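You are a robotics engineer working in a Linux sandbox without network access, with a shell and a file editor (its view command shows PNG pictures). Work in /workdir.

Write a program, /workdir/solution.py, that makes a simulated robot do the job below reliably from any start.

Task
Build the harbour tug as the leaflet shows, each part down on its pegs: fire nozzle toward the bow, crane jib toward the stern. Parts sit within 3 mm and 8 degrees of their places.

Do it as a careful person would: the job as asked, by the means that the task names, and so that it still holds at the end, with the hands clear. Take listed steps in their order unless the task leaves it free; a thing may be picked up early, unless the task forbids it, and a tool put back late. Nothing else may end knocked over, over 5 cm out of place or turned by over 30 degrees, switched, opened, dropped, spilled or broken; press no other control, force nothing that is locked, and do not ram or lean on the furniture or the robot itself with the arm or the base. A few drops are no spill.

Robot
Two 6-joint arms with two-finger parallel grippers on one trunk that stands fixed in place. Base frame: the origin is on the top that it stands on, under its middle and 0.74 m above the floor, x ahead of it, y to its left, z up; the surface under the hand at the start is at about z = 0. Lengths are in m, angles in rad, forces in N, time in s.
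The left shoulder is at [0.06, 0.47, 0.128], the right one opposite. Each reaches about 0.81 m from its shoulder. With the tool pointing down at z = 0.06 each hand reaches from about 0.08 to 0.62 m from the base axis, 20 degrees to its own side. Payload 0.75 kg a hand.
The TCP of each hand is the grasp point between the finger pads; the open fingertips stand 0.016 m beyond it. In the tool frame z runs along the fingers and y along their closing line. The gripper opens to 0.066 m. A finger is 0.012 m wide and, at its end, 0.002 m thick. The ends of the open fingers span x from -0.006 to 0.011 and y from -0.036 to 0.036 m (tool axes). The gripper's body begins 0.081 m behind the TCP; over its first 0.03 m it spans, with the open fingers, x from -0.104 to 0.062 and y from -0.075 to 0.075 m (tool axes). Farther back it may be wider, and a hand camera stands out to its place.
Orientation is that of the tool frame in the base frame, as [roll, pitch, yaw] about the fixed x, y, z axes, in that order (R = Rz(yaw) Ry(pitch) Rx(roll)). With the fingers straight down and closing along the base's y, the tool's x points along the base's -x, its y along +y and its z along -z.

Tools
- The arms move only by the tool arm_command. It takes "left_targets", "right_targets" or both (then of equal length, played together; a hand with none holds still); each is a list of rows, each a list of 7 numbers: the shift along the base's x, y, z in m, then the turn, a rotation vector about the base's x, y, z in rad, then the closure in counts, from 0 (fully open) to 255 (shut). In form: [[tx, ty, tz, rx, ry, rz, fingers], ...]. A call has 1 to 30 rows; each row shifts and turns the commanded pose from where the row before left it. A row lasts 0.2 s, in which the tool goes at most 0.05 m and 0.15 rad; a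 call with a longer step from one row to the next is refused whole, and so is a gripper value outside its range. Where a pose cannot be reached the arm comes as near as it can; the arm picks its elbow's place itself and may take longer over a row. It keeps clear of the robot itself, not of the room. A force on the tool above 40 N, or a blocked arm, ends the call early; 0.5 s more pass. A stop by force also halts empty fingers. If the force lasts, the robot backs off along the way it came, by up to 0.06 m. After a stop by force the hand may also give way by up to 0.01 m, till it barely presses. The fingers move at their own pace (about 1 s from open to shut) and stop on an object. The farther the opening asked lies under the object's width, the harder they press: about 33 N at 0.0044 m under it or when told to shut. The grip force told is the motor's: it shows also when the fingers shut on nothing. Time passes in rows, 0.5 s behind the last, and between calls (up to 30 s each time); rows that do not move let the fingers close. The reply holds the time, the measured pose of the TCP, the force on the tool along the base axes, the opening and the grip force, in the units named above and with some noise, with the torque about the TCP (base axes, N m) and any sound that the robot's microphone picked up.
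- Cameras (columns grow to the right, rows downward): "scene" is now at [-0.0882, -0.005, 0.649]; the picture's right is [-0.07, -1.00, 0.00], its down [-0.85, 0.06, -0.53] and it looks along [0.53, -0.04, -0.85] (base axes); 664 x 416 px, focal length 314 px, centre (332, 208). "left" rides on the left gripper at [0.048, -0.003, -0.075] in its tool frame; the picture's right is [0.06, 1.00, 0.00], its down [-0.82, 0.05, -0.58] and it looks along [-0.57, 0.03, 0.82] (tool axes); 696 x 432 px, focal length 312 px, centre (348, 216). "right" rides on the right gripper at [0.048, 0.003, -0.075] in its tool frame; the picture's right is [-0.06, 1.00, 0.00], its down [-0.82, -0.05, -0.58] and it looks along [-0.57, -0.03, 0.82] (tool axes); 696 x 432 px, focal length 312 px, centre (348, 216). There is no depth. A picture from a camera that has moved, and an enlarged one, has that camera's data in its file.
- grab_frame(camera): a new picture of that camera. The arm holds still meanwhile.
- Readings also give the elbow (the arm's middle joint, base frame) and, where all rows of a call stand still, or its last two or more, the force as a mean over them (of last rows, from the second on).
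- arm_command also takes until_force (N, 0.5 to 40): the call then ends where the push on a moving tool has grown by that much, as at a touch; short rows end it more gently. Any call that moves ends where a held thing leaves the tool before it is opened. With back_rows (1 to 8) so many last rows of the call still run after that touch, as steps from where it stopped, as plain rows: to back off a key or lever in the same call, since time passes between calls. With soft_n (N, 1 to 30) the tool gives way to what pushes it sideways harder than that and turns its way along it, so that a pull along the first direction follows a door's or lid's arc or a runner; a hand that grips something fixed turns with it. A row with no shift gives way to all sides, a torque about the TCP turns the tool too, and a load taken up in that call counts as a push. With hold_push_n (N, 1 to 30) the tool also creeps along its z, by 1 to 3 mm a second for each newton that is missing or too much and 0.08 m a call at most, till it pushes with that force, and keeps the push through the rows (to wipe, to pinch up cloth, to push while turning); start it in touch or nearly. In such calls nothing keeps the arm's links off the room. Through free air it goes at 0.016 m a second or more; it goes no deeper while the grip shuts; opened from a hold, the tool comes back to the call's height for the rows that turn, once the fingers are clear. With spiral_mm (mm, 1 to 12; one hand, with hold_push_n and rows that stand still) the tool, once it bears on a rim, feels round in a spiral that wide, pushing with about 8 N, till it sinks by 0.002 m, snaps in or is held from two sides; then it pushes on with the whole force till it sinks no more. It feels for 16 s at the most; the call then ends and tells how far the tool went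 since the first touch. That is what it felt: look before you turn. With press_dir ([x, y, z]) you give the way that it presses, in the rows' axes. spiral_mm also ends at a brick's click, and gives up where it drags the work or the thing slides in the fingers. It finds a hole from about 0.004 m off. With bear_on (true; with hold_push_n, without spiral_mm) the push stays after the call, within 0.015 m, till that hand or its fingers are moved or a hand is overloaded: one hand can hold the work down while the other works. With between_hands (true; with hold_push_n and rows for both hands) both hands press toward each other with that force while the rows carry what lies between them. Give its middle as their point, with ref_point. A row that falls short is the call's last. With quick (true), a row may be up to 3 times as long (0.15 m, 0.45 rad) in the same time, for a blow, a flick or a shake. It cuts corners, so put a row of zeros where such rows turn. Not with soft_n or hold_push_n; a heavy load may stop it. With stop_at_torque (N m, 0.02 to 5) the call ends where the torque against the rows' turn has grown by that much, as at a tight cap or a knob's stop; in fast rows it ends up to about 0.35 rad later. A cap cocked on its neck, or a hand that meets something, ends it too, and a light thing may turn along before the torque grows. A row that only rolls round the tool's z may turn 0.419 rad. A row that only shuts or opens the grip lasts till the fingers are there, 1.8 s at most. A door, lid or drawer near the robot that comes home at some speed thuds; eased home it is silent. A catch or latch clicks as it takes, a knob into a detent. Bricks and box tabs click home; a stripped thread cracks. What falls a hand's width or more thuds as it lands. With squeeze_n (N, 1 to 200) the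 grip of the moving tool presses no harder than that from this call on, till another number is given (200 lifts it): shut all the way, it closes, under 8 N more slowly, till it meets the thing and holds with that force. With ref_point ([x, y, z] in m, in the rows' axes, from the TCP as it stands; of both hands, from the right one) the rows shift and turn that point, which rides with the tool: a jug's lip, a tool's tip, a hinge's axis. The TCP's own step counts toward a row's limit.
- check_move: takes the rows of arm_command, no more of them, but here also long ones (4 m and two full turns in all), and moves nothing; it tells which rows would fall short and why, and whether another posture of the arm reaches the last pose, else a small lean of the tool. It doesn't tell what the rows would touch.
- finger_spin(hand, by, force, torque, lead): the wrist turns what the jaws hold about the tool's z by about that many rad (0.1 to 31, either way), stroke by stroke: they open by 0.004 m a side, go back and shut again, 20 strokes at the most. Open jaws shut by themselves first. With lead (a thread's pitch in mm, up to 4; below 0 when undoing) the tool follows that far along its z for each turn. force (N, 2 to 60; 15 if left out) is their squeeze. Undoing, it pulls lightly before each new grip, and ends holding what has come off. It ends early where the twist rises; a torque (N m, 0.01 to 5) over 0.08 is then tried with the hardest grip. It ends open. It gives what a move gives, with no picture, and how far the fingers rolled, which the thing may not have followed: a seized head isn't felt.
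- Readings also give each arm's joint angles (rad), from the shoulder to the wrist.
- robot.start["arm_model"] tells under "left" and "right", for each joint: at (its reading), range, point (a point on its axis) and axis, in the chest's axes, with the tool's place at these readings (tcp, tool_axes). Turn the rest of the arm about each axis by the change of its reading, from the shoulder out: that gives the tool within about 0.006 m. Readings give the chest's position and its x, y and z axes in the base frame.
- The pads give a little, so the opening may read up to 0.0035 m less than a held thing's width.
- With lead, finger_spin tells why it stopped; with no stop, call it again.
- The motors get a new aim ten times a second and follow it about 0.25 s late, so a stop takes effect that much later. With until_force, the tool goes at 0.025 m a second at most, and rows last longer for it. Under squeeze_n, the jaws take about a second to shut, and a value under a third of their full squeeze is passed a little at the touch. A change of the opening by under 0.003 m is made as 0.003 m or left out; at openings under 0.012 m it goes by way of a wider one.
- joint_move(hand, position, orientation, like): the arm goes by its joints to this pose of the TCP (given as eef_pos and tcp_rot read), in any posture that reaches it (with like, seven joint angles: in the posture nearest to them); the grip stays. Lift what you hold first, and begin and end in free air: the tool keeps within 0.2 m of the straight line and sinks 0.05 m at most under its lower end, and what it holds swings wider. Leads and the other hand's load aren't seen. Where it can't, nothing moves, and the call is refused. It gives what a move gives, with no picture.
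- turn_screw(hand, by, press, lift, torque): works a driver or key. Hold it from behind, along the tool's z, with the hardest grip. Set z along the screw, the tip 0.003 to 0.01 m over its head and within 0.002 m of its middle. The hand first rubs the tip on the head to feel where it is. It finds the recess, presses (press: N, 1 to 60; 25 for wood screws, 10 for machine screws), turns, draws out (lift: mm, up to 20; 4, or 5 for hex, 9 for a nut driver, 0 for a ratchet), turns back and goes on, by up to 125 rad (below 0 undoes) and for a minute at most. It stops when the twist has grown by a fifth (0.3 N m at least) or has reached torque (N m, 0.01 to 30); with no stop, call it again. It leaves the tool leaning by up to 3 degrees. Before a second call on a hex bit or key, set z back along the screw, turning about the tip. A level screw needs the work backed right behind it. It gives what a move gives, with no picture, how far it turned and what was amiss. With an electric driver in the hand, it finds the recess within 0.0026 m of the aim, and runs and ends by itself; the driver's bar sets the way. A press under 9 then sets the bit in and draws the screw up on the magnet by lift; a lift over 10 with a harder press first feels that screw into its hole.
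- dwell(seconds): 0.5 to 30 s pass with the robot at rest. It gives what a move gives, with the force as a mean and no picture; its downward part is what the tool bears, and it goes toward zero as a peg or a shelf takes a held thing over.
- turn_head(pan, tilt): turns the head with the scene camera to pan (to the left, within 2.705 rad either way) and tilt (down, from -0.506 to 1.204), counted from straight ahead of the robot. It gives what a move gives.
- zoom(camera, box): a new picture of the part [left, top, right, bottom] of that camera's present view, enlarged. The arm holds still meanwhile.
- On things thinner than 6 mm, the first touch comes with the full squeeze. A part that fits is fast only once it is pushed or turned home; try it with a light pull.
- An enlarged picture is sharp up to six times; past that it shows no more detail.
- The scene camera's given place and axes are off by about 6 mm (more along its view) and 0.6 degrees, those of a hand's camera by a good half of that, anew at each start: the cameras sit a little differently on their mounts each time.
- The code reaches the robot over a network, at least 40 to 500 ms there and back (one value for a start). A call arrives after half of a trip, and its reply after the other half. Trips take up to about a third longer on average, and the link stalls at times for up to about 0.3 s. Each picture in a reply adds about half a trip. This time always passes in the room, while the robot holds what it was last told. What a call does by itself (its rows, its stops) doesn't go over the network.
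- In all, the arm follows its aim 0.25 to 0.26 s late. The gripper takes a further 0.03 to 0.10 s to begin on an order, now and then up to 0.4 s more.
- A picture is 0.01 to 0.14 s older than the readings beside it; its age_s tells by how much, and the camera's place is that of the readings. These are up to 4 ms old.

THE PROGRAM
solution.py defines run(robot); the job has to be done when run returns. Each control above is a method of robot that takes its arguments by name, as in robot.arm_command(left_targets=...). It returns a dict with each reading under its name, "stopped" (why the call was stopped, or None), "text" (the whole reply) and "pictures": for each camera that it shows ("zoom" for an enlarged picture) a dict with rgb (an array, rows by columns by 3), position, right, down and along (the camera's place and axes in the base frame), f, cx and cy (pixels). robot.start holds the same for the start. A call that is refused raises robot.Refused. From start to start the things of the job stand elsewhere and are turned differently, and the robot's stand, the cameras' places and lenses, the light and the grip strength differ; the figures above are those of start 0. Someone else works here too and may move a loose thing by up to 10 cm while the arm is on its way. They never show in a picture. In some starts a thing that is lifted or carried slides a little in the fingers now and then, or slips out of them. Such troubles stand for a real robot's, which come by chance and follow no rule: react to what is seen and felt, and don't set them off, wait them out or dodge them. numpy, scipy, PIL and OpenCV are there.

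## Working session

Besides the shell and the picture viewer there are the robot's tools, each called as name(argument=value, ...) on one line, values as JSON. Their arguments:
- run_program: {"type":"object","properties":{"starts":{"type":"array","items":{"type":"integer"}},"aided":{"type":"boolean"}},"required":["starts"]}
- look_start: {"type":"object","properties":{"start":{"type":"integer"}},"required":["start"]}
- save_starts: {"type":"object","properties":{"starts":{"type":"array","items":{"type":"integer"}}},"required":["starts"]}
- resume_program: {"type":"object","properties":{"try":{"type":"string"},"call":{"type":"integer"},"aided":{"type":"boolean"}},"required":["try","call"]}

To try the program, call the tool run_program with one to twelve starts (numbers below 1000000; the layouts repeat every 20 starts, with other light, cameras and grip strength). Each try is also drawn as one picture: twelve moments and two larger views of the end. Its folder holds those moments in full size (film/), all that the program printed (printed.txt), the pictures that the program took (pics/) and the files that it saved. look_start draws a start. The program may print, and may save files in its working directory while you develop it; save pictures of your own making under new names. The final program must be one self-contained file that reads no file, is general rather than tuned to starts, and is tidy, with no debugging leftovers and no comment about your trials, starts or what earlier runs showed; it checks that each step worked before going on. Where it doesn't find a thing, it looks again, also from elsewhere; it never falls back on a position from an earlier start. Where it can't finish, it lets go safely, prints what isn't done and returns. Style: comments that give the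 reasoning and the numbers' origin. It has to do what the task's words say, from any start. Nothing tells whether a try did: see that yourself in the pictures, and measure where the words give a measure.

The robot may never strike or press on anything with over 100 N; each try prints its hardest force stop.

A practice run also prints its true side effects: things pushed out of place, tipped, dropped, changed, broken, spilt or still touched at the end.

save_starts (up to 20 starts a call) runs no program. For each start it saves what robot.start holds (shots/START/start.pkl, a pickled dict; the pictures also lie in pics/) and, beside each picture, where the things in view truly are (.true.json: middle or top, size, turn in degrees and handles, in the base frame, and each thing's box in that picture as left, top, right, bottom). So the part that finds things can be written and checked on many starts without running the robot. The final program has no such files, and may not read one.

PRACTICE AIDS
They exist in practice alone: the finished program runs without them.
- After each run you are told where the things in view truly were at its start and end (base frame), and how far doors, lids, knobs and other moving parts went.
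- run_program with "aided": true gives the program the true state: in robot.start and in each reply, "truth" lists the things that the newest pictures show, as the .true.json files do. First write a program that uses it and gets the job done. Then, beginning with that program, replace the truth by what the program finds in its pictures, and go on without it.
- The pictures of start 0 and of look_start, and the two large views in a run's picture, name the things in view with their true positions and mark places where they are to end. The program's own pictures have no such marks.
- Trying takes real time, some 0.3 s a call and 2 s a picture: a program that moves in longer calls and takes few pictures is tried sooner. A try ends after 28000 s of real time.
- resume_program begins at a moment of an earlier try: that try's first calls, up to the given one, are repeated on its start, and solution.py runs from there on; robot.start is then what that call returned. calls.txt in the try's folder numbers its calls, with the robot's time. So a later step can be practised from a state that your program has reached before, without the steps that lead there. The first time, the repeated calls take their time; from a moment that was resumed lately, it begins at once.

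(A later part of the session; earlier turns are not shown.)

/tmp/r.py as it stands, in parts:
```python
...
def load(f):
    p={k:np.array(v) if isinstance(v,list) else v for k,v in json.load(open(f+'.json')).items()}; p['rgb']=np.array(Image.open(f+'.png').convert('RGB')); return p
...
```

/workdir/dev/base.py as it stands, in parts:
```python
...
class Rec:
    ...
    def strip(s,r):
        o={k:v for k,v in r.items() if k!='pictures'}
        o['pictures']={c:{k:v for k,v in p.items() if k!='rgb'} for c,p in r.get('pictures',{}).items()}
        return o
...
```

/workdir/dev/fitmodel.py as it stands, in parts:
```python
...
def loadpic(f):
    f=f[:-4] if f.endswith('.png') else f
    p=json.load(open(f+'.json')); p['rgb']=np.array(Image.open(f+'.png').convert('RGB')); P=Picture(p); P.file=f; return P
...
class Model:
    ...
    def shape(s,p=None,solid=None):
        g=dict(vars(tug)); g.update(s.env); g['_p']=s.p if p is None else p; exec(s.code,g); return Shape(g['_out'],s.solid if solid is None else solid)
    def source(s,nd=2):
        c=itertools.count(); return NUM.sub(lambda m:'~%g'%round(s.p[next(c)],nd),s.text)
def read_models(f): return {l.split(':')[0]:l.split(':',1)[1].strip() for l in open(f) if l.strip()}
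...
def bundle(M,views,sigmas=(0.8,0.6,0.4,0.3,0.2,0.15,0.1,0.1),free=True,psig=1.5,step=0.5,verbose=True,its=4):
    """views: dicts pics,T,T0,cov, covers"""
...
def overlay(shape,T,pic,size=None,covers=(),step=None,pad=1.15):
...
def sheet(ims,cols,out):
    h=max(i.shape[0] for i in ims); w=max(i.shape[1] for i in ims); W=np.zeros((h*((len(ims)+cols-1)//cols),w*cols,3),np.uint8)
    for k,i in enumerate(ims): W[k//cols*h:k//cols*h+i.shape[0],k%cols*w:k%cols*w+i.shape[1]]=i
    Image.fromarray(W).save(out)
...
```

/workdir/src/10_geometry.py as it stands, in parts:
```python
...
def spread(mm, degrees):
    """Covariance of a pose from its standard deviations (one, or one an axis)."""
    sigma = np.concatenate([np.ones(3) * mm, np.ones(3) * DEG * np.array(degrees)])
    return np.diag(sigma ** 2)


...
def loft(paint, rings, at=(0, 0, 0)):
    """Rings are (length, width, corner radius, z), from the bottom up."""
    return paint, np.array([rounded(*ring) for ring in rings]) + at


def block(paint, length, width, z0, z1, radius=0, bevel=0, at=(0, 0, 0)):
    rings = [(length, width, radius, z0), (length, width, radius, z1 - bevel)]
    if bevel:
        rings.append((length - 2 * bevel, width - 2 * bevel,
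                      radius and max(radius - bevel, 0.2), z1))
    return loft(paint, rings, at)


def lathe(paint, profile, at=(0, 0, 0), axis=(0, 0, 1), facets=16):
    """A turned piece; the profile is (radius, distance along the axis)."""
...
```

```bash
cd /workdir/dev; python3 - <<'EOF'
from fitmodel import read_models
M=read_models('models1.txt')
M['roof']="[block('red',~48,~45,0,h,~4,0.6),block('peg',~10,~7,h,~17,0,1.3)] @ h=~10"
M['wheelhouse']="[block('white',l,w,0,h,~3,0.6),block('peg',~22,~14,h,~33,0,1.3)]+[block('glass',a,w+0.3,z0,z1,at=(k*p,0,0)) for k in (-1,0,1)]+[block('glass',l+0.3,b,z0,z1,at=(0,k*q,0)) for k in (-1,0,1)] @ l=~42;w=~39;h=~26;a=~10;b=~9.5;p=~12;q=~11;z0=~12;z1=~22"
M['lifeboat']="[block('grey',~30,~16,0,~10,2,0.6),loft('orange',[(~32,~9,4,9.5),(46,19,r,~16.5),(46,19,r,~18),(~32,~10,~4,23)])] @ r=~9"
M['capstan']="[lathe('grey',[(7.5,0),(7.5,~11),(~6,~12),(~4.5,~15),(~4.7,~18),(~7,~20),(~5,~22)])]"
M['radar']="[block('blue',14,16,0,~9.8,2,0.6),block('blue',~6,~38,~11,~15.5,~1,0.5)]"
M['anchor windlass']="[block('grey',18,36,0,~9.8,2,0.6),block('grey',~14,~10,8.5,~22.5,~2,0.8)]+[lathe('black',[(a,y0),(b,y1),(c,y2),(d,y3)],(0,0,z),(0,s,0)) for a,y0,b,y1,c,y2,d,y3,z in [(~6,5,~4,~8.4,~3.9,~12.9,~5.9,~17,~16)] for s in (1,-1)]"
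M['crane jib']="[block('orange',~28,15,0,~13.8,~2,0.6),lathe('orange',[(~3.5,0),(~2.2,l)],(-11,0,z),(-1,0,k),facets=6),block('black',~2,2,~14,~21,at=(~-48.5,0,0))] @ l=~40.6;z=~9.3;k=~0.3"
M['mast']="[block('white',~18,~18,0,~10.8,2,0.6),loft('white',[(~13,~13,~2,10),(~12,~12,~2,h)]),block('peg',~6,~9,h,~51,0,1.3),block('white',~3,2*y,~32,z)]+[block('yellow',w,w,z,z+w,at=(0,s*(y-~1.5),0)) for s in (1,-1)] @ h=~44;y=~18.4;z=~35.9;w=~3"
M['deckhouse']=M['deckhouse'].replace("h,~5.01,~0","h,5,0.6").replace("1.2,at","1.3,at")
import re
M['deckhouse']=re.sub(r"block\('white',130,52,0,h,[^)]*\)","block('white',130,52,0,h,5,0.6)",M['deckhouse'])
open('models2.txt','w').write(''.join(f'{k}: {v}\n' for k,v in M.items()))
EOF
python3 fit1.py models2.txt roof wheelhouse lifeboat capstan radar 'anchor windlass' 'crane jib' mast deckhouse
cat > hull2.txt <<'EOF'
[block('peg',a,b,0,7,0,1.3,at=(x,y,0)) for a,b,x,y in [(12,18,-158,0),(7,24,-114,0),(12,26,-70,0),(11,9,-60,48),(19,8,-70,-48),(16,16,-10,0),(10,10,70,0),(9,20,130,0)]+[(a,b,x,s*y) for a,b,x,y in [(13,6,-140,44),(16,7,30,48)] for s in (1,-1)]]+[lathe('peg',[(4,0),(4,5.7),(2.7,7)],(168,0,0))]+[('black',np.array([ring(0,-2),ring(0,h),ring(w,h),ring(w,0)]))] @ h=~3;w=~2.2;B=~64;xb=~50;xs=~-125;eb=~1;fb=~1.2;es=~0.75;fs=~0.75;Lb=~190;Ls=~190;A=np.linspace(0,np.pi/2,17);half=lambda i:[(xb+(Lb-i-xb)*np.cos(a)**eb,(B-i)*np.sin(a)**fb) for a in A]+[(xs-(Ls-i+xs)*np.cos(a)**es,(B-i)*np.sin(a)**fs) for a in A[::-1]];ring=lambda i,z:[(x,y,z) for x,y in half(i)]+[(x,-y,z) for x,y in half(i)[-2:0:-1]]
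EOF
cat > fit4.py <<'EOF'
from fitmodel import *
FS=Model(open('finger.txt').read(),env={'gap':65.9}).shape()
M=Model(open('hull2.txt').read().strip(),solid=False)
V=[v for v in pickle.load(open('views3.pkl','rb')) if v['tag'][0]=='hull' and v['q']>0.45]
for v in V: v['pics']=[loadpic(f) for f in v['files']]; v['covers']=[(FS,v['tool'])]; v['T0']=v['T']; v['cov']=spread(0.05,0.02)
M.p0=M.p.copy(); 
bundle(M,V,sigmas=(2,1.5,1,0.7,0.5,0.5,0.3,0.2,0.15),step=1.5,psig=5)
print(M.source(3).split('@')[1][:140]); open('hull3.txt','w').write(M.source(3))
sh=M.shape(); sheet([overlay(sh,V[i]['T'],V[i]['pics'][k],covers=V[i]['covers'],step=1.5) for i,k in [(5,0),(15,1),(1,1),(27,1)]],2,'/tmp/a.png')
EOF
python3 fit4.py
```

```text
roof yaw 108.0
q 0.76 0.73 0.82 0.75 0.74 rms 0.063
roof: [block('red',~51.3,~47.2,0,h,~5.3,0.6),block('peg',~10.3,~7.2,h,~17.2,0,1.3)] @ h=~10
wheelhouse yaw 59.99999999999999
q 0.75 0.78 0.72 rms 0.050
wheelhouse: [block('white',l,w,0,h,~3.2,0.6),block('peg',~20.3,~14.3,h,~32.2,0,1.3)]+[block('glass',a,w+0.3,z0,z1,at=(k*p,0,0)) for k in (-1,0,1)]+[block('glass',l+0.3,b,z0,z1,at=(0,k*q,0)) for k in (-1,0,1)] @ l=~42.7;w=~40.6;h=~25.2;a=~9.5;b=~9.6;p=~11.7;q=~11.7;z0=~11.8;z1=~22.3
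q 0.59 0.73 0.69 0.73 0.66 rms 0.066
lifeboat: [block('grey',~29.7,~15.3,0,~13.1,2,0.6),loft('orange',[(~32,~9,4,9.5),(46,19,r,~18),(46,19,r,~18),(~31.8,~10.1,~4,23)])] @ r=~9
q 0.75 0.71 0.75 0.68 0.73 0.75 rms 0.051
capstan: [lathe('grey',[(7.5,0),(7.5,~10.8),(~6,~12),(~4.5,~14.7),(~4.7,~18),(~7,~19.7),(~5,~21.8)])]
radar yaw 36.0
q 0.56 0.58 0.57 0.66 0.62 0.68 rms 0.077
radar: [block('blue',14,16,0,~10.9,2,0.6),block('blue',~6,~37.8,~11.6,~15.7,~1.1,0.5)]
q 0.69 0.73 0.70 0.71 0.67 0.69 rms 0.063
anchor windlass: [block('grey',18,36,0,~9.9,2,0.6),block('grey',~13.9,~9.9,8.5,~22.5,~1.9,0.8)]+[lathe('black',[(a,y0),(b,y1),(c,y2),(d,y3)],(0,0,z),(0,s,0)) for a,y0,b,y1,c,y2,d,y3,z in [(~5.9,5,~4,~8.9,~3.9,~13,~5.9,~17,~15.9)] for s in (1,-1)]
q 0.69 0.63 0.61 0.68 0.70 0.71 rms 0.063
crane jib: [block('orange',~27.9,15,0,~13.8,~2.3,0.6),lathe('orange',[(~3.5,0),(~2.2,l)],(-11,0,z),(-1,0,k),facets=6),block('black',~2.2,2,~13.9,~21,at=(~-48.3,0,0))] @ l=~40.3;z=~9.2;k=~0.3
mast yaw 96.0
q 0.73 0.72 0.75 0.69 0.75 0.72 rms 0.059
mast: [block('white',~18.1,~18.1,0,~11,2,0.6),loft('white',[(~13,~12.8,~1.6,10),(~12,~12,~2,h)]),block('peg',~6,~9,h,~51.3,0,1.3),block('white',~2.9,2*y,~36.4,z)]+[block('yellow',w,w,z,z+w,at=(0,s*(y-~1.9),0)) for s in (1,-1)] @ h=~44.2;y=~18.9;z=~38.9;w=~3
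q 0.64 0.65 0.69 0.61 rms 0.085
deckhouse: [block('white',130,52,0,h,5,0.6),block('roofing',~119.6,~43.8,h-1,h+0.3),block('peg',~22,~12,h,t,0,1.3,at=(~10,0,0)),block('peg',~8,~6,h,t,0,1.3,at=(~53.9,0,0))]+[block('peg',a,b,h,t,0,1.3,at=(x,s*y,0)) for s in (1,-1)]+[block('brown',~11.3,52.3,~1.4,~21.9,at=(~-44.4,0,0))]+[lathe('glass',[(r,-26.15),(r,26.15)],(x0+k*dx,0,z),(0,1,0)) for k in range(4)] @ h=~25.7;t=~32.7;a=~10;b=~6;x=~-49.9;y=~14.9;r=~3.2;x0=~-20;dx=~20;z=~15.8
q 0.67 0.72 0.69 0.72 0.72 0.71 0.73 0.69 0.69 0.74 0.73 0.68 0.69 0.58 0.72 0.65 0.67 0.68 0.74 0.69 0.67 0.69 0.61 0.63 rms 0.168
 h=~2.999;w=~-0.449;B=~62.258;xb=~49.727;xs=~-128.435;eb=~0.825;fb=~1.151;es=~0.738;fs=~0.748;Lb=~186.112;Ls=~186.158;A=np.linspace(0,np.pi/
```

View /tmp/a.png

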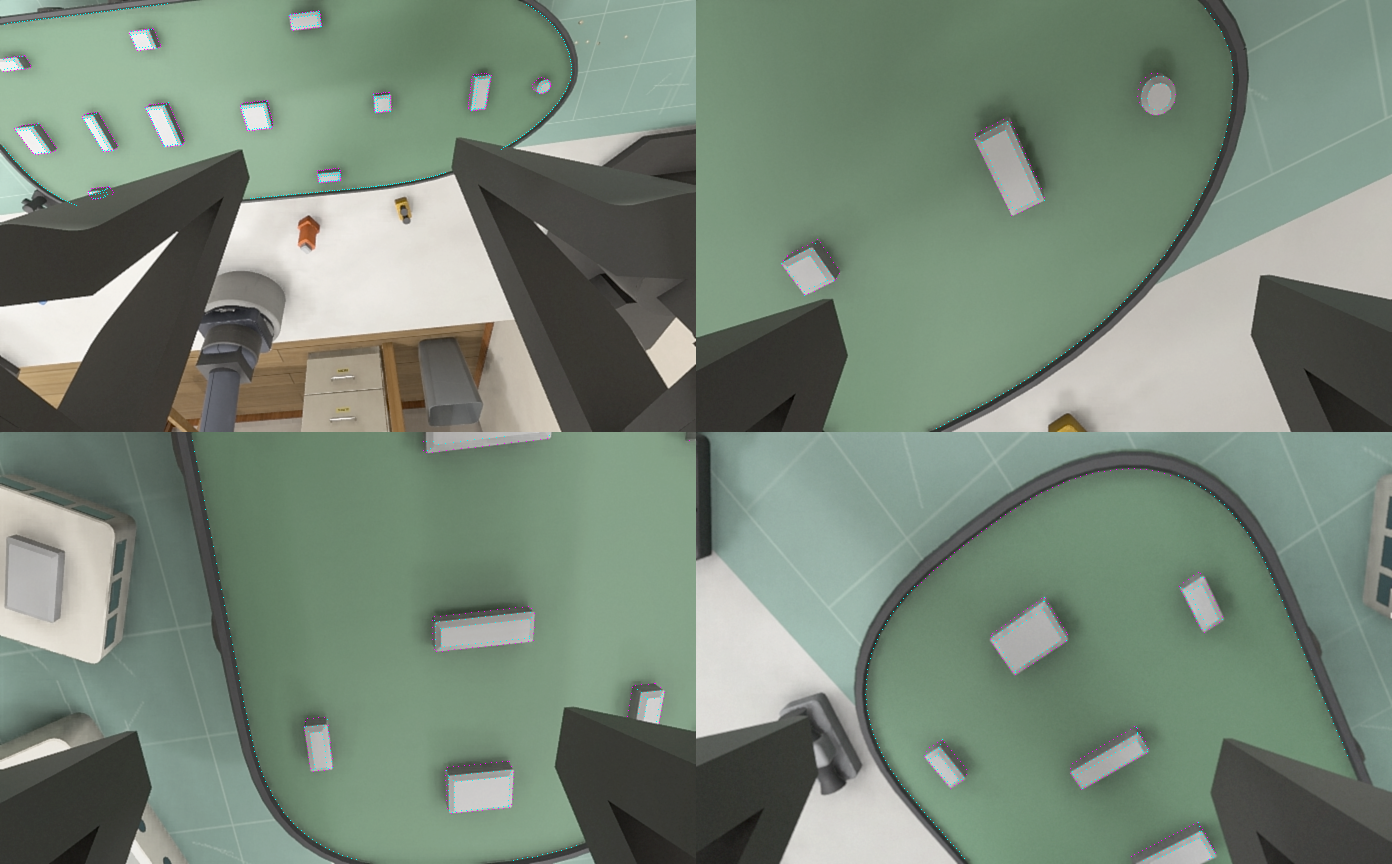

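```bash
cd /workdir/dev; sed -i 's/h=~3;w=~2.2;B=~64;xb=~50;xs=~-125;eb=~1;fb=~1.2;es=~0.75;fs=~0.75;Lb=~190;Ls=~190/h=~3;w=~3;B=~65.6;xb=~50;xs=~-128;eb=~0.825;fb=~1.15;es=~0.74;fs=~0.75;Lb=~189.6;Ls=~189.6/' hull2.txt; sed -i 's/sigmas=(2,1.5,1,0.7,0.5,0.5,0.3,0.2,0.15)/sigmas=(0.6,0.5,0.5,0.4,0.3,0.3,0.2,0.15)/' fit4.py; python3 fit4.py
cat > models3.txt <<'EOF'
bollard: [block('yellow',22,13,0,~10,2,0.6)]+[lathe('black',[(r,z0),(r,z1),(R,z2),(R,z3)],(s*x,0,0)) for r,R,x,z0,z1,z2,z3 in [(~3.2,~4.2,~6,9.5,~17,~18,~19)] for s in (1,-1)]
deck hatch: [block('brown',26,32,0,h,2,0.6) for h in [~12]]+[block('black',~21,0.6,11,12.05,at=(0,y,0)) for y in (-9,-3,3,9)]
towing post: [block('black',15,38,0,~10,2,0.6)]+[lathe('black',[(r,9.5),(r,h)],(0,s*y,0)) for r,y,h in [(~4.5,~11,~27)] for s in (1,-1)]+[lathe('black',[(r,-l),(r,l)],(0,0,z),(0,1,0)) for r,l,z in [(~3,~19,~20)]]
towing winch: [block('blue',28,44,0,~10,2,0.6)]+[p for R,y0,y1,r,z in [(~12,~17,~21,~8.6,~18)] for p in [lathe('blue',[(R,y0),(R,y1)],(0,0,z),(0,s,0)) for s in (1,-1)]+[lathe('tan',[(r,-y0),(r,y0)],(0,0,z),(0,1,0))]]
crane post: [block('orange',20,16,0,~10,2,0.6),block('orange',16,13,9.5,h,3),block('peg',10,7,h,h+7,0,1.3)] @ h=~36
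smoke stack: [block('yellow',20,15,0,a,r),block('black',20,15,a,~35,r,~1.1)]+[lathe('grey',[(q,34),(q,h)],(s*x,0,0)) for s in (1,-1)] @ a=~26;r=~5;q=~2.6;h=~40;x=~4
fire nozzle: [block('red',~15,14,0,~12,2,0.6),lathe('red',[(r,11),(r,~19),(~2,~21)]),lathe('red',[(q,0),(q,~11),(~1.6,~18)],(0,0,~18),(1,0,~0.4))] @ r=~4;q=~2.7
roof: [block('red',~50,~46,0,h,~5,0.6),block('peg',10,7,h,h+7,0,1.3)] @ h=~10
wheelhouse: [block('white',42,40,0,h,~3,0.6),block('peg',20,14,h,h+7,0,1.3)]+[block('glass',a,40.3,z0,z1,at=(k*p,0,0)) for k in (-1,0,1)]+[block('glass',42.3,a,z0,z1,at=(0,k*p,0)) for k in (-1,0,1)] @ h=~25;a=~9.4;p=~11.5;z0=~11.8;z1=~22
lifeboat: [block('grey',~30,~15,0,~10,2,0.6),loft('orange',[(~34,~11,4,9.5),(46,19,r,~16),(46,19,r,~18),(~32,~10,~4,23)])] @ r=~9
mast: [block('white',18,18,0,~11,2,0.6),loft('white',[(~13,~13,~2,10.5),(12,12,2,h)]),block('peg',6,9,h,h+7,0,1.3),block('white',3,2*y,~36,z)]+[block('yellow',3,3,z,z+3,at=(0,s*~17,0)) for s in (1,-1)] @ h=~44;y=~19;z=~39
radar: [block('blue',~14,~16,0,~11,2,0.6),block('blue',6,38,~11.5,~16,1,0.5)]
EOF
cp models1.txt models1a.txt; python3 fit1.py models3.txt | cut -c1-330
```

```text
q 0.63 0.75 0.72 0.76 0.72 0.73 0.77 0.71 0.73 0.77 0.72 0.72 0.68 0.56 0.73 0.71 0.71 0.72 0.76 0.72 0.71 0.76 0.68 0.68 rms 0.184
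 h=~0.435;w=~3.486;B=~66.1;xb=~49.179;xs=~-128.674;eb=~0.829;fb=~1.143;es=~0.747;fs=~0.747;Lb=~189.983;Ls=~189.947;A=np.linspace(0,np.pi/2,1
q 0.73 0.67 0.69 0.72 0.72 0.71 0.74 0.69 0.73 0.76 rms 0.056
bollard: [block('yellow',22,13,0,~10,2,0.6)]+[lathe('black',[(r,z0),(r,z1),(R,z2),(R,z3)],(s*x,0,0)) for r,R,x,z0,z1,z2,z3 in [(~3.2,~4.2,~6,9.5,~17.5,~19,~19)] for s in (1,-1)]
q 0.81 0.79 0.80 0.75 rms 0.060
deck hatch: [block('brown',26,32,0,h,2,0.6) for h in [~12]]+[block('black',~24,0.6,11,12.05,at=(0,y,0)) for y in (-9,-3,3,9)]
q 0.63 0.73 0.72 0.67 0.71 0.75 rms 0.056
towing post: [block('black',15,38,0,~9.8,2,0.6)]+[lathe('black',[(r,9.5),(r,h)],(0,s*y,0)) for r,y,h in [(~4.5,~11,~26.8)] for s in (1,-1)]+[lathe('black',[(r,-l),(r,l)],(0,0,z),(0,1,0)) for r,l,z in [(~3,~19,~19.8)]]
q 0.64 0.65 0.69 0.68 0.73 0.69 rms 0.066
towing winch: [block('blue',28,44,0,~9.8,2,0.6)]+[p for R,y0,y1,r,z in [(~11.9,~16.9,~21,~8.6,~17.9)] for p in [lathe('blue',[(R,y0),(R,y1)],(0,0,z),(0,s,0)) for s in (1,-1)]+[lathe('tan',[(r,-y0),(r,y0)],(0,0,z),(0,1,0))]]
q 0.75 0.75 0.76 0.75 0.73 0.71 rms 0.050
crane post: [block('orange',20,16,0,~11,2,0.6),block('orange',16,13,9.5,h,3),block('peg',10,7,h,h+7,0,1.3)] @ h=~36
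q 0.71 0.75 0.77 0.71 0.73 0.72 0.76 0.78 0.76 rms 0.046
smoke stack: [block('yellow',20,15,0,a,r),block('black',20,15,a,~35,r,~1.1)]+[lathe('grey',[(q,34),(q,h)],(s*x,0,0)) for s in (1,-1)] @ a=~26;r=~5.1;q=~2.6;h=~40;x=~4
fire nozzle yaw 228.0
q 0.70 0.79 0.76 0.72 0.74 rms 0.056
fire nozzle: [block('red',~15,14,0,~12,2,0.6),lathe('red',[(r,11),(r,~19),(~2,~21.1)]),lathe('red',[(q,0),(q,~10.7),(~1.6,~17.8)],(0,0,~17.8),(1,0,~0.4))] @ r=~4;q=~2.7
roof yaw 108.0
q 0.76 0.73 0.82 0.75 0.74 rms 0.064
roof: [block('red',~49.9,~45.9,0,h,~5.2,0.6),block('peg',10,7,h,h+7,0,1.3)] @ h=~9.7
wheelhouse yaw 59.99999999999999
q 0.75 0.78 0.72 rms 0.050
wheelhouse: [block('white',42,40,0,h,~3.2,0.6),block('peg',20,14,h,h+7,0,1.3)]+[block('glass',a,40.3,z0,z1,at=(k*p,0,0)) for k in (-1,0,1)]+[block('glass',42.3,a,z0,z1,at=(0,k*p,0)) for k in (-1,0,1)] @ h=~24.8;a=~9.4;p=~11.5;z0=~11.6;z1=~22
q 0.79 0.70 0.67 0.62 0.52 rms 0.044
lifeboat: [block('grey',~30,~12.8,0,~10.4,2,0.6),loft('orange',[(~33.1,~10.5,4,9.5),(46,19,r,~17.9),(46,19,r,~18),(~32,~10,~4,23)])] @ r=~8.9
mast yaw 90.0
q 0.73 0.70 0.74 0.69 0.75 0.72 rms 0.059
mast: [block('white',18,18,0,~10.9,2,0.6),loft('white',[(~12.9,~12.7,~1.6,10.5),(12,12,2,h)]),block('peg',6,9,h,h+7,0,1.3),block('white',3,2*y,~36.3,z)]+[block('yellow',3,3,z,z+3,at=(0,s*~16.9,0)) for s in (1,-1)] @ h=~44;y=~18.8;z=~38.7
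radar yaw 36.0
q 0.55 0.58 0.57 0.66 0.62 0.68 rms 0.076
radar: [block('blue',~14.1,~16.1,0,~11,2,0.6),block('blue',6,38,~11.6,~15.8,1,0.5)]
```

```bash
cd /workdir && ls -la . src dev tools runs && cat build.sh && cat src/00_head.py src/10_geometry.py
```

```text
.:
total 60
drwxr-xr-x  9 agent agent  4096 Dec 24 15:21 .
drwxr-xr-x 22 root  root   4096 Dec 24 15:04 ..
-rwxr-xr-x  1 agent agent    47 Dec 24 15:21 build.sh
drwxr-xr-x  3 agent agent  4096 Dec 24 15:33 dev
drwxr-xr-x  2 agent agent  4096 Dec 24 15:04 pics
drwxr-xr-x  7 agent agent  4096 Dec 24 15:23 runs
drwxr-xr-x 22 agent agent  4096 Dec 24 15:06 shots
-rw-r--r--  1 agent agent  2547 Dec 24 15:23 solution.py
drwxr-xr-x  2 agent agent  4096 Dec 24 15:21 src
drwxr-xr-x  3 agent agent  4096 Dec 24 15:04 start0
drwxr-xr-x  2 agent agent  4096 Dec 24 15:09 tools
-rw-r--r--  1 agent agent 15744 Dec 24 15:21 tug.py

dev:
total 544
drwxr-xr-x 3 agent agent   4096 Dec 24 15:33 .
drwxr-xr-x 9 agent agent   4096 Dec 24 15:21 ..
drwxr-xr-x 2 agent agent   4096 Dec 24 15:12 __pycache__
-rw-r--r-- 1 agent agent   1053 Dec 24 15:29 an1.py
-rw-r--r-- 1 agent agent    846 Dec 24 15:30 an2.py
-rw-r--r-- 1 agent agent   1400 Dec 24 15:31 an3.py
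-rw-r--r-- 1 agent agent   1083 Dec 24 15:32 an4.py
-rw-r--r-- 1 agent agent   1769 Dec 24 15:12 base.py
-rw-r--r-- 1 agent agent    212 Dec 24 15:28 finger.txt
-rw-r--r-- 1 agent agent   1982 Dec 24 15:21 fit1.py
-rw-r--r-- 1 agent agent   2736 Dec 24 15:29 fit2.py
-rw-r--r-- 1 agent agent   1441 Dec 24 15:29 fit3.py
-rw-r--r-- 1 agent agent    673 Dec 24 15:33 fit4.py
-rw-r--r-- 1 agent agent   6382 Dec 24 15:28 fitmodel.py
-rw-r--r-- 1 agent agent    344 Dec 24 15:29 hull0.txt
-rw-r--r-- 1 agent agent    446 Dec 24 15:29 hull1.txt
-rw-r--r-- 1 agent agent    707 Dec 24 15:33 hull2.txt
-rw-r--r-- 1 agent agent    729 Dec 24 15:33 hull3.txt
-rw-r--r-- 1 agent agent    874 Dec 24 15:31 kin.py
-rw-r--r-- 1 agent agent   3196 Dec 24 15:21 models0.txt
-rw-r--r-- 1 agent agent   2115 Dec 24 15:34 models1.txt
-rw-r--r-- 1 agent agent   3639 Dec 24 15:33 models1a.txt
-rw-r--r-- 1 agent agent   3434 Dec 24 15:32 models2.txt
-rw-r--r-- 1 agent agent   1920 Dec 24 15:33 models3.txt
-rw-r--r-- 1 agent agent  72233 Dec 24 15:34 views1.pkl
-rw-r--r-- 1 agent agent 379783 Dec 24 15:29 views3.pkl

runs:
total 28
drwxr-xr-x 7 agent agent 4096 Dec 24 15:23 .
drwxr-xr-x 9 agent agent 4096 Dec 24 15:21 ..
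drwxr-xr-x 3 agent agent 4096 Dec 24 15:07 002_start1
drwxr-xr-x 4 agent agent 4096 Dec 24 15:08 003_start6
drwxr-xr-x 4 agent agent 4096 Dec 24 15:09 004_start6
drwxr-xr-x 4 agent agent 4096 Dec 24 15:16 005_start6
drwxr-xr-x 4 agent agent 4096 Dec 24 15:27 006_start6

src:
total 36
drwxr-xr-x 2 agent agent 4096 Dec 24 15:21 .
drwxr-xr-x 9 agent agent 4096 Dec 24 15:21 ..
-rw-r--r-- 1 agent agent  243 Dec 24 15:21 00_head.py
-rw-r--r-- 1 agent agent 9365 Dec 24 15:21 10_geometry.py
-rw-r--r-- 1 agent agent  176 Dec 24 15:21 20_paint.py
-rw-r--r-- 1 agent agent 5960 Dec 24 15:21 30_vision.py

tools:
total 12
drwxr-xr-x 2 agent agent 4096 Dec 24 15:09 .
drwxr-xr-x 9 agent agent 4096 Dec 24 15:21 ..
-rw-r--r-- 1 agent agent  579 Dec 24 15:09 mont.py
#!/bin/bash
cd /workdir; cat src/*.py > tug.py
"""Builds the harbour tug: twenty parts, each found, picked up and set on its pegs."""

import itertools
import math

import cv2
import numpy as np
from scipy.optimize import linear_sum_assignment
from scipy.spatial.transform import Rotation

# --------------------------------------------------------------------------
# Rigid motions. Lengths are in mm throughout; only the robot's calls use m.
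# --------------------------------------------------------------------------

UP = np.array([0.0, 0.0, 1.0])
DEG = math.pi / 180


def pose(place=(0, 0, 0), turn=None):
    T = np.eye(4)
    T[:3, 3] = place
    if turn is not None:
        T[:3, :3] = turn
    return T


def rotation(vector):
    return cv2.Rodrigues(np.array(vector, float))[0]


def rotation_vector(R):
    return Rotation.from_matrix(R).as_rotvec()


def upright(x, y, z, yaw=0.0):
    return pose((x, y, z), rotation((0, 0, yaw)))


def inverse(T):
    return pose(-T[:3, :3].T @ T[:3, 3], T[:3, :3].T)


def carry(T, points):
    return np.asarray(points) @ T[:3, :3].T + T[:3, 3]


def twist(step):
    """The pose for a shift and a rotation vector."""
    return pose(step[:3], rotation(step[3:]))


def untwist(T):
    return np.concatenate([T[:3, 3], rotation_vector(T[:3, :3])])


def yaw_of(T):
    return math.atan2(T[1, 0] - T[0, 1], T[0, 0] + T[1, 1])


def tilt_of(T):
    return math.acos(np.clip(T[2, 2], -1, 1))


def wrap(angle):
    return (angle + math.pi) % (2 * math.pi) - math.pi


def unit(v):
    v = np.asarray(v, float)
    return v / np.maximum(np.linalg.norm(v, axis=-1, keepdims=True), 1e-12)


def spread(mm, degrees):
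    """Covariance of a pose from its standard deviations (one, or one an axis)."""
    sigma = np.concatenate([np.ones(3) * mm, np.ones(3) * DEG * np.array(degrees)])
    return np.diag(sigma ** 2)


def adjoint(T):
    """Takes a small twist from the frame that T carries into the outer one."""
    A = np.zeros((6, 6))
    A[:3, :3] = A[3:, 3:] = T[:3, :3]
    A[:3, 3:] = np.cross(T[:3, 3], T[:3, :3].T).T
    return A


# --------------------------------------------------------------------------
# Shapes: every piece is a skin over a stack of rings.
# --------------------------------------------------------------------------

def rounded(length, width, radius, z):
    """A level ring: a rectangle whose corners are arcs of four facets."""
    if radius == 0:
        return np.array([[sx * length / 2, sy * width / 2, z]
                         for sx, sy in ((1, 1), (-1, 1), (-1, -1), (1, -1))])
    return np.array([
        [sx * (length / 2 - radius) + radius * math.cos(a),
         sy * (width / 2 - radius) + radius * math.sin(a), z]
        for k, (sx, sy) in enumerate(((1, 1), (-1, 1), (-1, -1), (1, -1)))
        for a in (k + np.arange(5) / 4) * math.pi / 2])


def loft(paint, rings, at=(0, 0, 0)):
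    """Rings are (length, width, corner radius, z), from the bottom up."""
    return paint, np.array([rounded(*ring) for ring in rings]) + at


def block(paint, length, width, z0, z1, radius=0, bevel=0, at=(0, 0, 0)):
    rings = [(length, width, radius, z0), (length, width, radius, z1 - bevel)]
    if bevel:
        rings.append((length - 2 * bevel, width - 2 * bevel,
                      radius and max(radius - bevel, 0.2), z1))
    return loft(paint, rings, at)


def lathe(paint, profile, at=(0, 0, 0), axis=(0, 0, 1), facets=16):
    """A turned piece; the profile is (radius, distance along the axis)."""
    axis = unit(axis)
    u = unit(np.cross((0, 1, 0) if abs(axis[1]) < 0.9 else (0, 0, 1), axis))
    angles = np.arange(facets)[:, None] * 2 * math.pi / facets
    circle = np.cos(angles) * u + np.sin(angles) * np.cross(axis, u)
    return paint, np.array([r * circle + h * axis + at for r, h in profile])


class Shape:
    """The edges, faces and convex solids of a list of (paint, rings) pieces."""

    def __init__(self, pieces, solid=True):
        self.pieces = pieces
        ends, sides, quads, normals, paints = [], [], [], [], []
        self.solids = []
        first = 0
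        for paint, rings in pieces:
            levels, n = rings.shape[:2]
            ahead = np.roll(rings, -1, axis=1)
            walls = np.stack([rings[:-1], ahead[:-1], ahead[1:], rings[1:]], 2)
            # Each cap is a fan of triangles, kept as quads with a double corner.
            low, high = (np.broadcast_to(r.mean(0), r.shape) for r in rings[[0, -1]])
            faces = np.concatenate([np.stack([low, low, ahead[0], rings[0]], 1)[None], walls,
                                    np.stack([rings[-1], ahead[-1], high, high], 1)[None]])
            normal = unit(np.cross(faces[:, :, 2] - faces[:, :, 0], faces[:, :, 3] - faces[:, :, 1]))
            index = first + np.arange((levels + 1) * n).reshape(levels + 1, n)
            ends += [np.stack([rings, ahead], 2), np.stack([rings[:-1], rings[1:]], 2)]
            sides += [np.stack([index[:-1], index[1:]], 2),
                      np.stack([np.roll(index, 1, axis=1), index], 2)[1:-1]]
            quads.append(faces.reshape(-1, 4, 3))
            normals.append(normal.reshape(-1, 3))
            paints += [PAINT_INDEX[paint]] * index.size
            first += index.size
            if solid:
                self._cut_into_solids(rings, faces, normal)
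        self.ends = np.concatenate([e.reshape(-1, 2, 3) for e in ends])
        self.sides = np.concatenate([s.reshape(-1, 2) for s in sides])
        self.quads = np.concatenate(quads)
        self.normals = np.concatenate(normals)
        self.paints = np.array(paints)
        self.middles = self.quads.mean(1)
        a, b = self.sides.T
        self.convex = np.sum((self.middles[b] - self.middles[a]) * self.normals[a], 1) < 1e-6
        # Facets of a round piece meet at 22.5 degrees and are shaded smoothly.
        self.sharp = np.sum(self.normals[a] * self.normals[b], 1) < math.cos(27 * DEG)
        self.corners = np.concatenate([rings.reshape(-1, 3) for _, rings in pieces])
        self.low, self.high = self.corners.min(0), self.corners.max(0)
        self.middle = (self.low + self.high) / 2
        self.radius = np.linalg.norm(self.corners - self.middle, axis=1).max()

    def _cut_into_solids(self, rings, faces, normal):
        """Cuts a piece at its waists, so that each length of it is convex."""
        middle = faces[:, 0].mean(1)
        waists = [k for k in range(1, len(rings) - 1)
                  if (middle[k + 1] - middle[k]) @ normal[k, 0] > 1e-6]
        cuts = [0] + waists + [len(rings) - 1]
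        for lo, hi in zip(cuts, cuts[1:]):
            n = np.concatenate([normal[lo + 1:hi + 1].reshape(-1, 3), normal[[0, -1], 0]])
            points = rings[lo:hi + 1].reshape(-1, 3)
            centre = points.mean(0)
            self.solids.append((n, (points @ n.T).max(0), centre,
                                np.linalg.norm(points - centre, axis=1).max()))

    def hides(self, eye, points, margin=-0.05):
        """Which points lie behind or in this shape, grown by the margin.

        The default shrinks it a hair, so that it doesn't hide its own edges.
        """
        hidden = np.zeros(len(points), bool)
        rays = points - eye
        length = np.linalg.norm(rays, axis=1)
        for n, offset, centre, radius in self.solids:
            to = centre - eye
            along = np.minimum(rays @ to / length, length)
            miss = to @ to - 2 * along * (rays @ to) / length + along ** 2
            near = np.flatnonzero((miss < (radius + 2 * abs(margin)) ** 2) & ~hidden)
            if len(near):
                rate = rays[near] @ n.T
                rate[np.abs(rate) < 1e-9] = 1e-9
                t = (offset + margin - n @ eye) / rate
                enter = np.where(rate < 0, t, 0).max(1)
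                hidden[near] = enter < np.where(rate > 0, t, 1).min(1).clip(max=1)
        return hidden

    def outline(self, eye, step):
        """Points, about a step apart, on the edges that face the eye.

        Gives the points, their edges, their places along these (0 to 1), the
        face on the inner side of each, and whether they are on a silhouette.
        """
        front = np.sum((eye - self.middles) * self.normals, 1) > 0
        a, b = front[self.sides].T
        rim = (a != b) & self.convex
        edges = np.flatnonzero(rim | (a & b & self.sharp))
        span = self.ends[edges, 1] - self.ends[edges, 0]
        sight = unit(self.ends[edges, 0] - eye)
        seen = np.linalg.norm(np.cross(span, sight), axis=1)
        total = np.cumsum(seen)
        marks = np.arange(step / 2, total[-1], step)
        k = np.searchsorted(total, marks)
        share = 1 - (total[k] - marks) / seen[k]
        edge = edges[k]
        points = self.ends[edge, 0] + share[:, None] * span[k]
        face = np.where(a[edge], *self.sides[edge].T)
        return points, edge, share, face, rim[edge]

    def surface(self, eye, count):
        """About so many points, spread evenly over the faces that the eye sees."""
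        q = self.quads
        area = np.linalg.norm(np.cross(q[:, 2] - q[:, 0], q[:, 3] - q[:, 1]), axis=1)
        seen = area * np.sum(unit(eye - self.middles) * self.normals, 1).clip(min=0)
        total = np.cumsum(seen)
        k = np.arange(count) + 0.5
        face = np.searchsorted(total, k / count * total[-1])
        # The R2 low-discrepancy sequence, kept a little off the faces' borders.
        s, t = (0.1 + 0.8 * (k * c % 1)[:, None] for c in (0.7548777, 0.5698403))
        q = q[face]
        points = (1 - t) * ((1 - s) * q[:, 0] + s * q[:, 1]) + t * ((1 - s) * q[:, 3] + s * q[:, 2])
        return points, face
```

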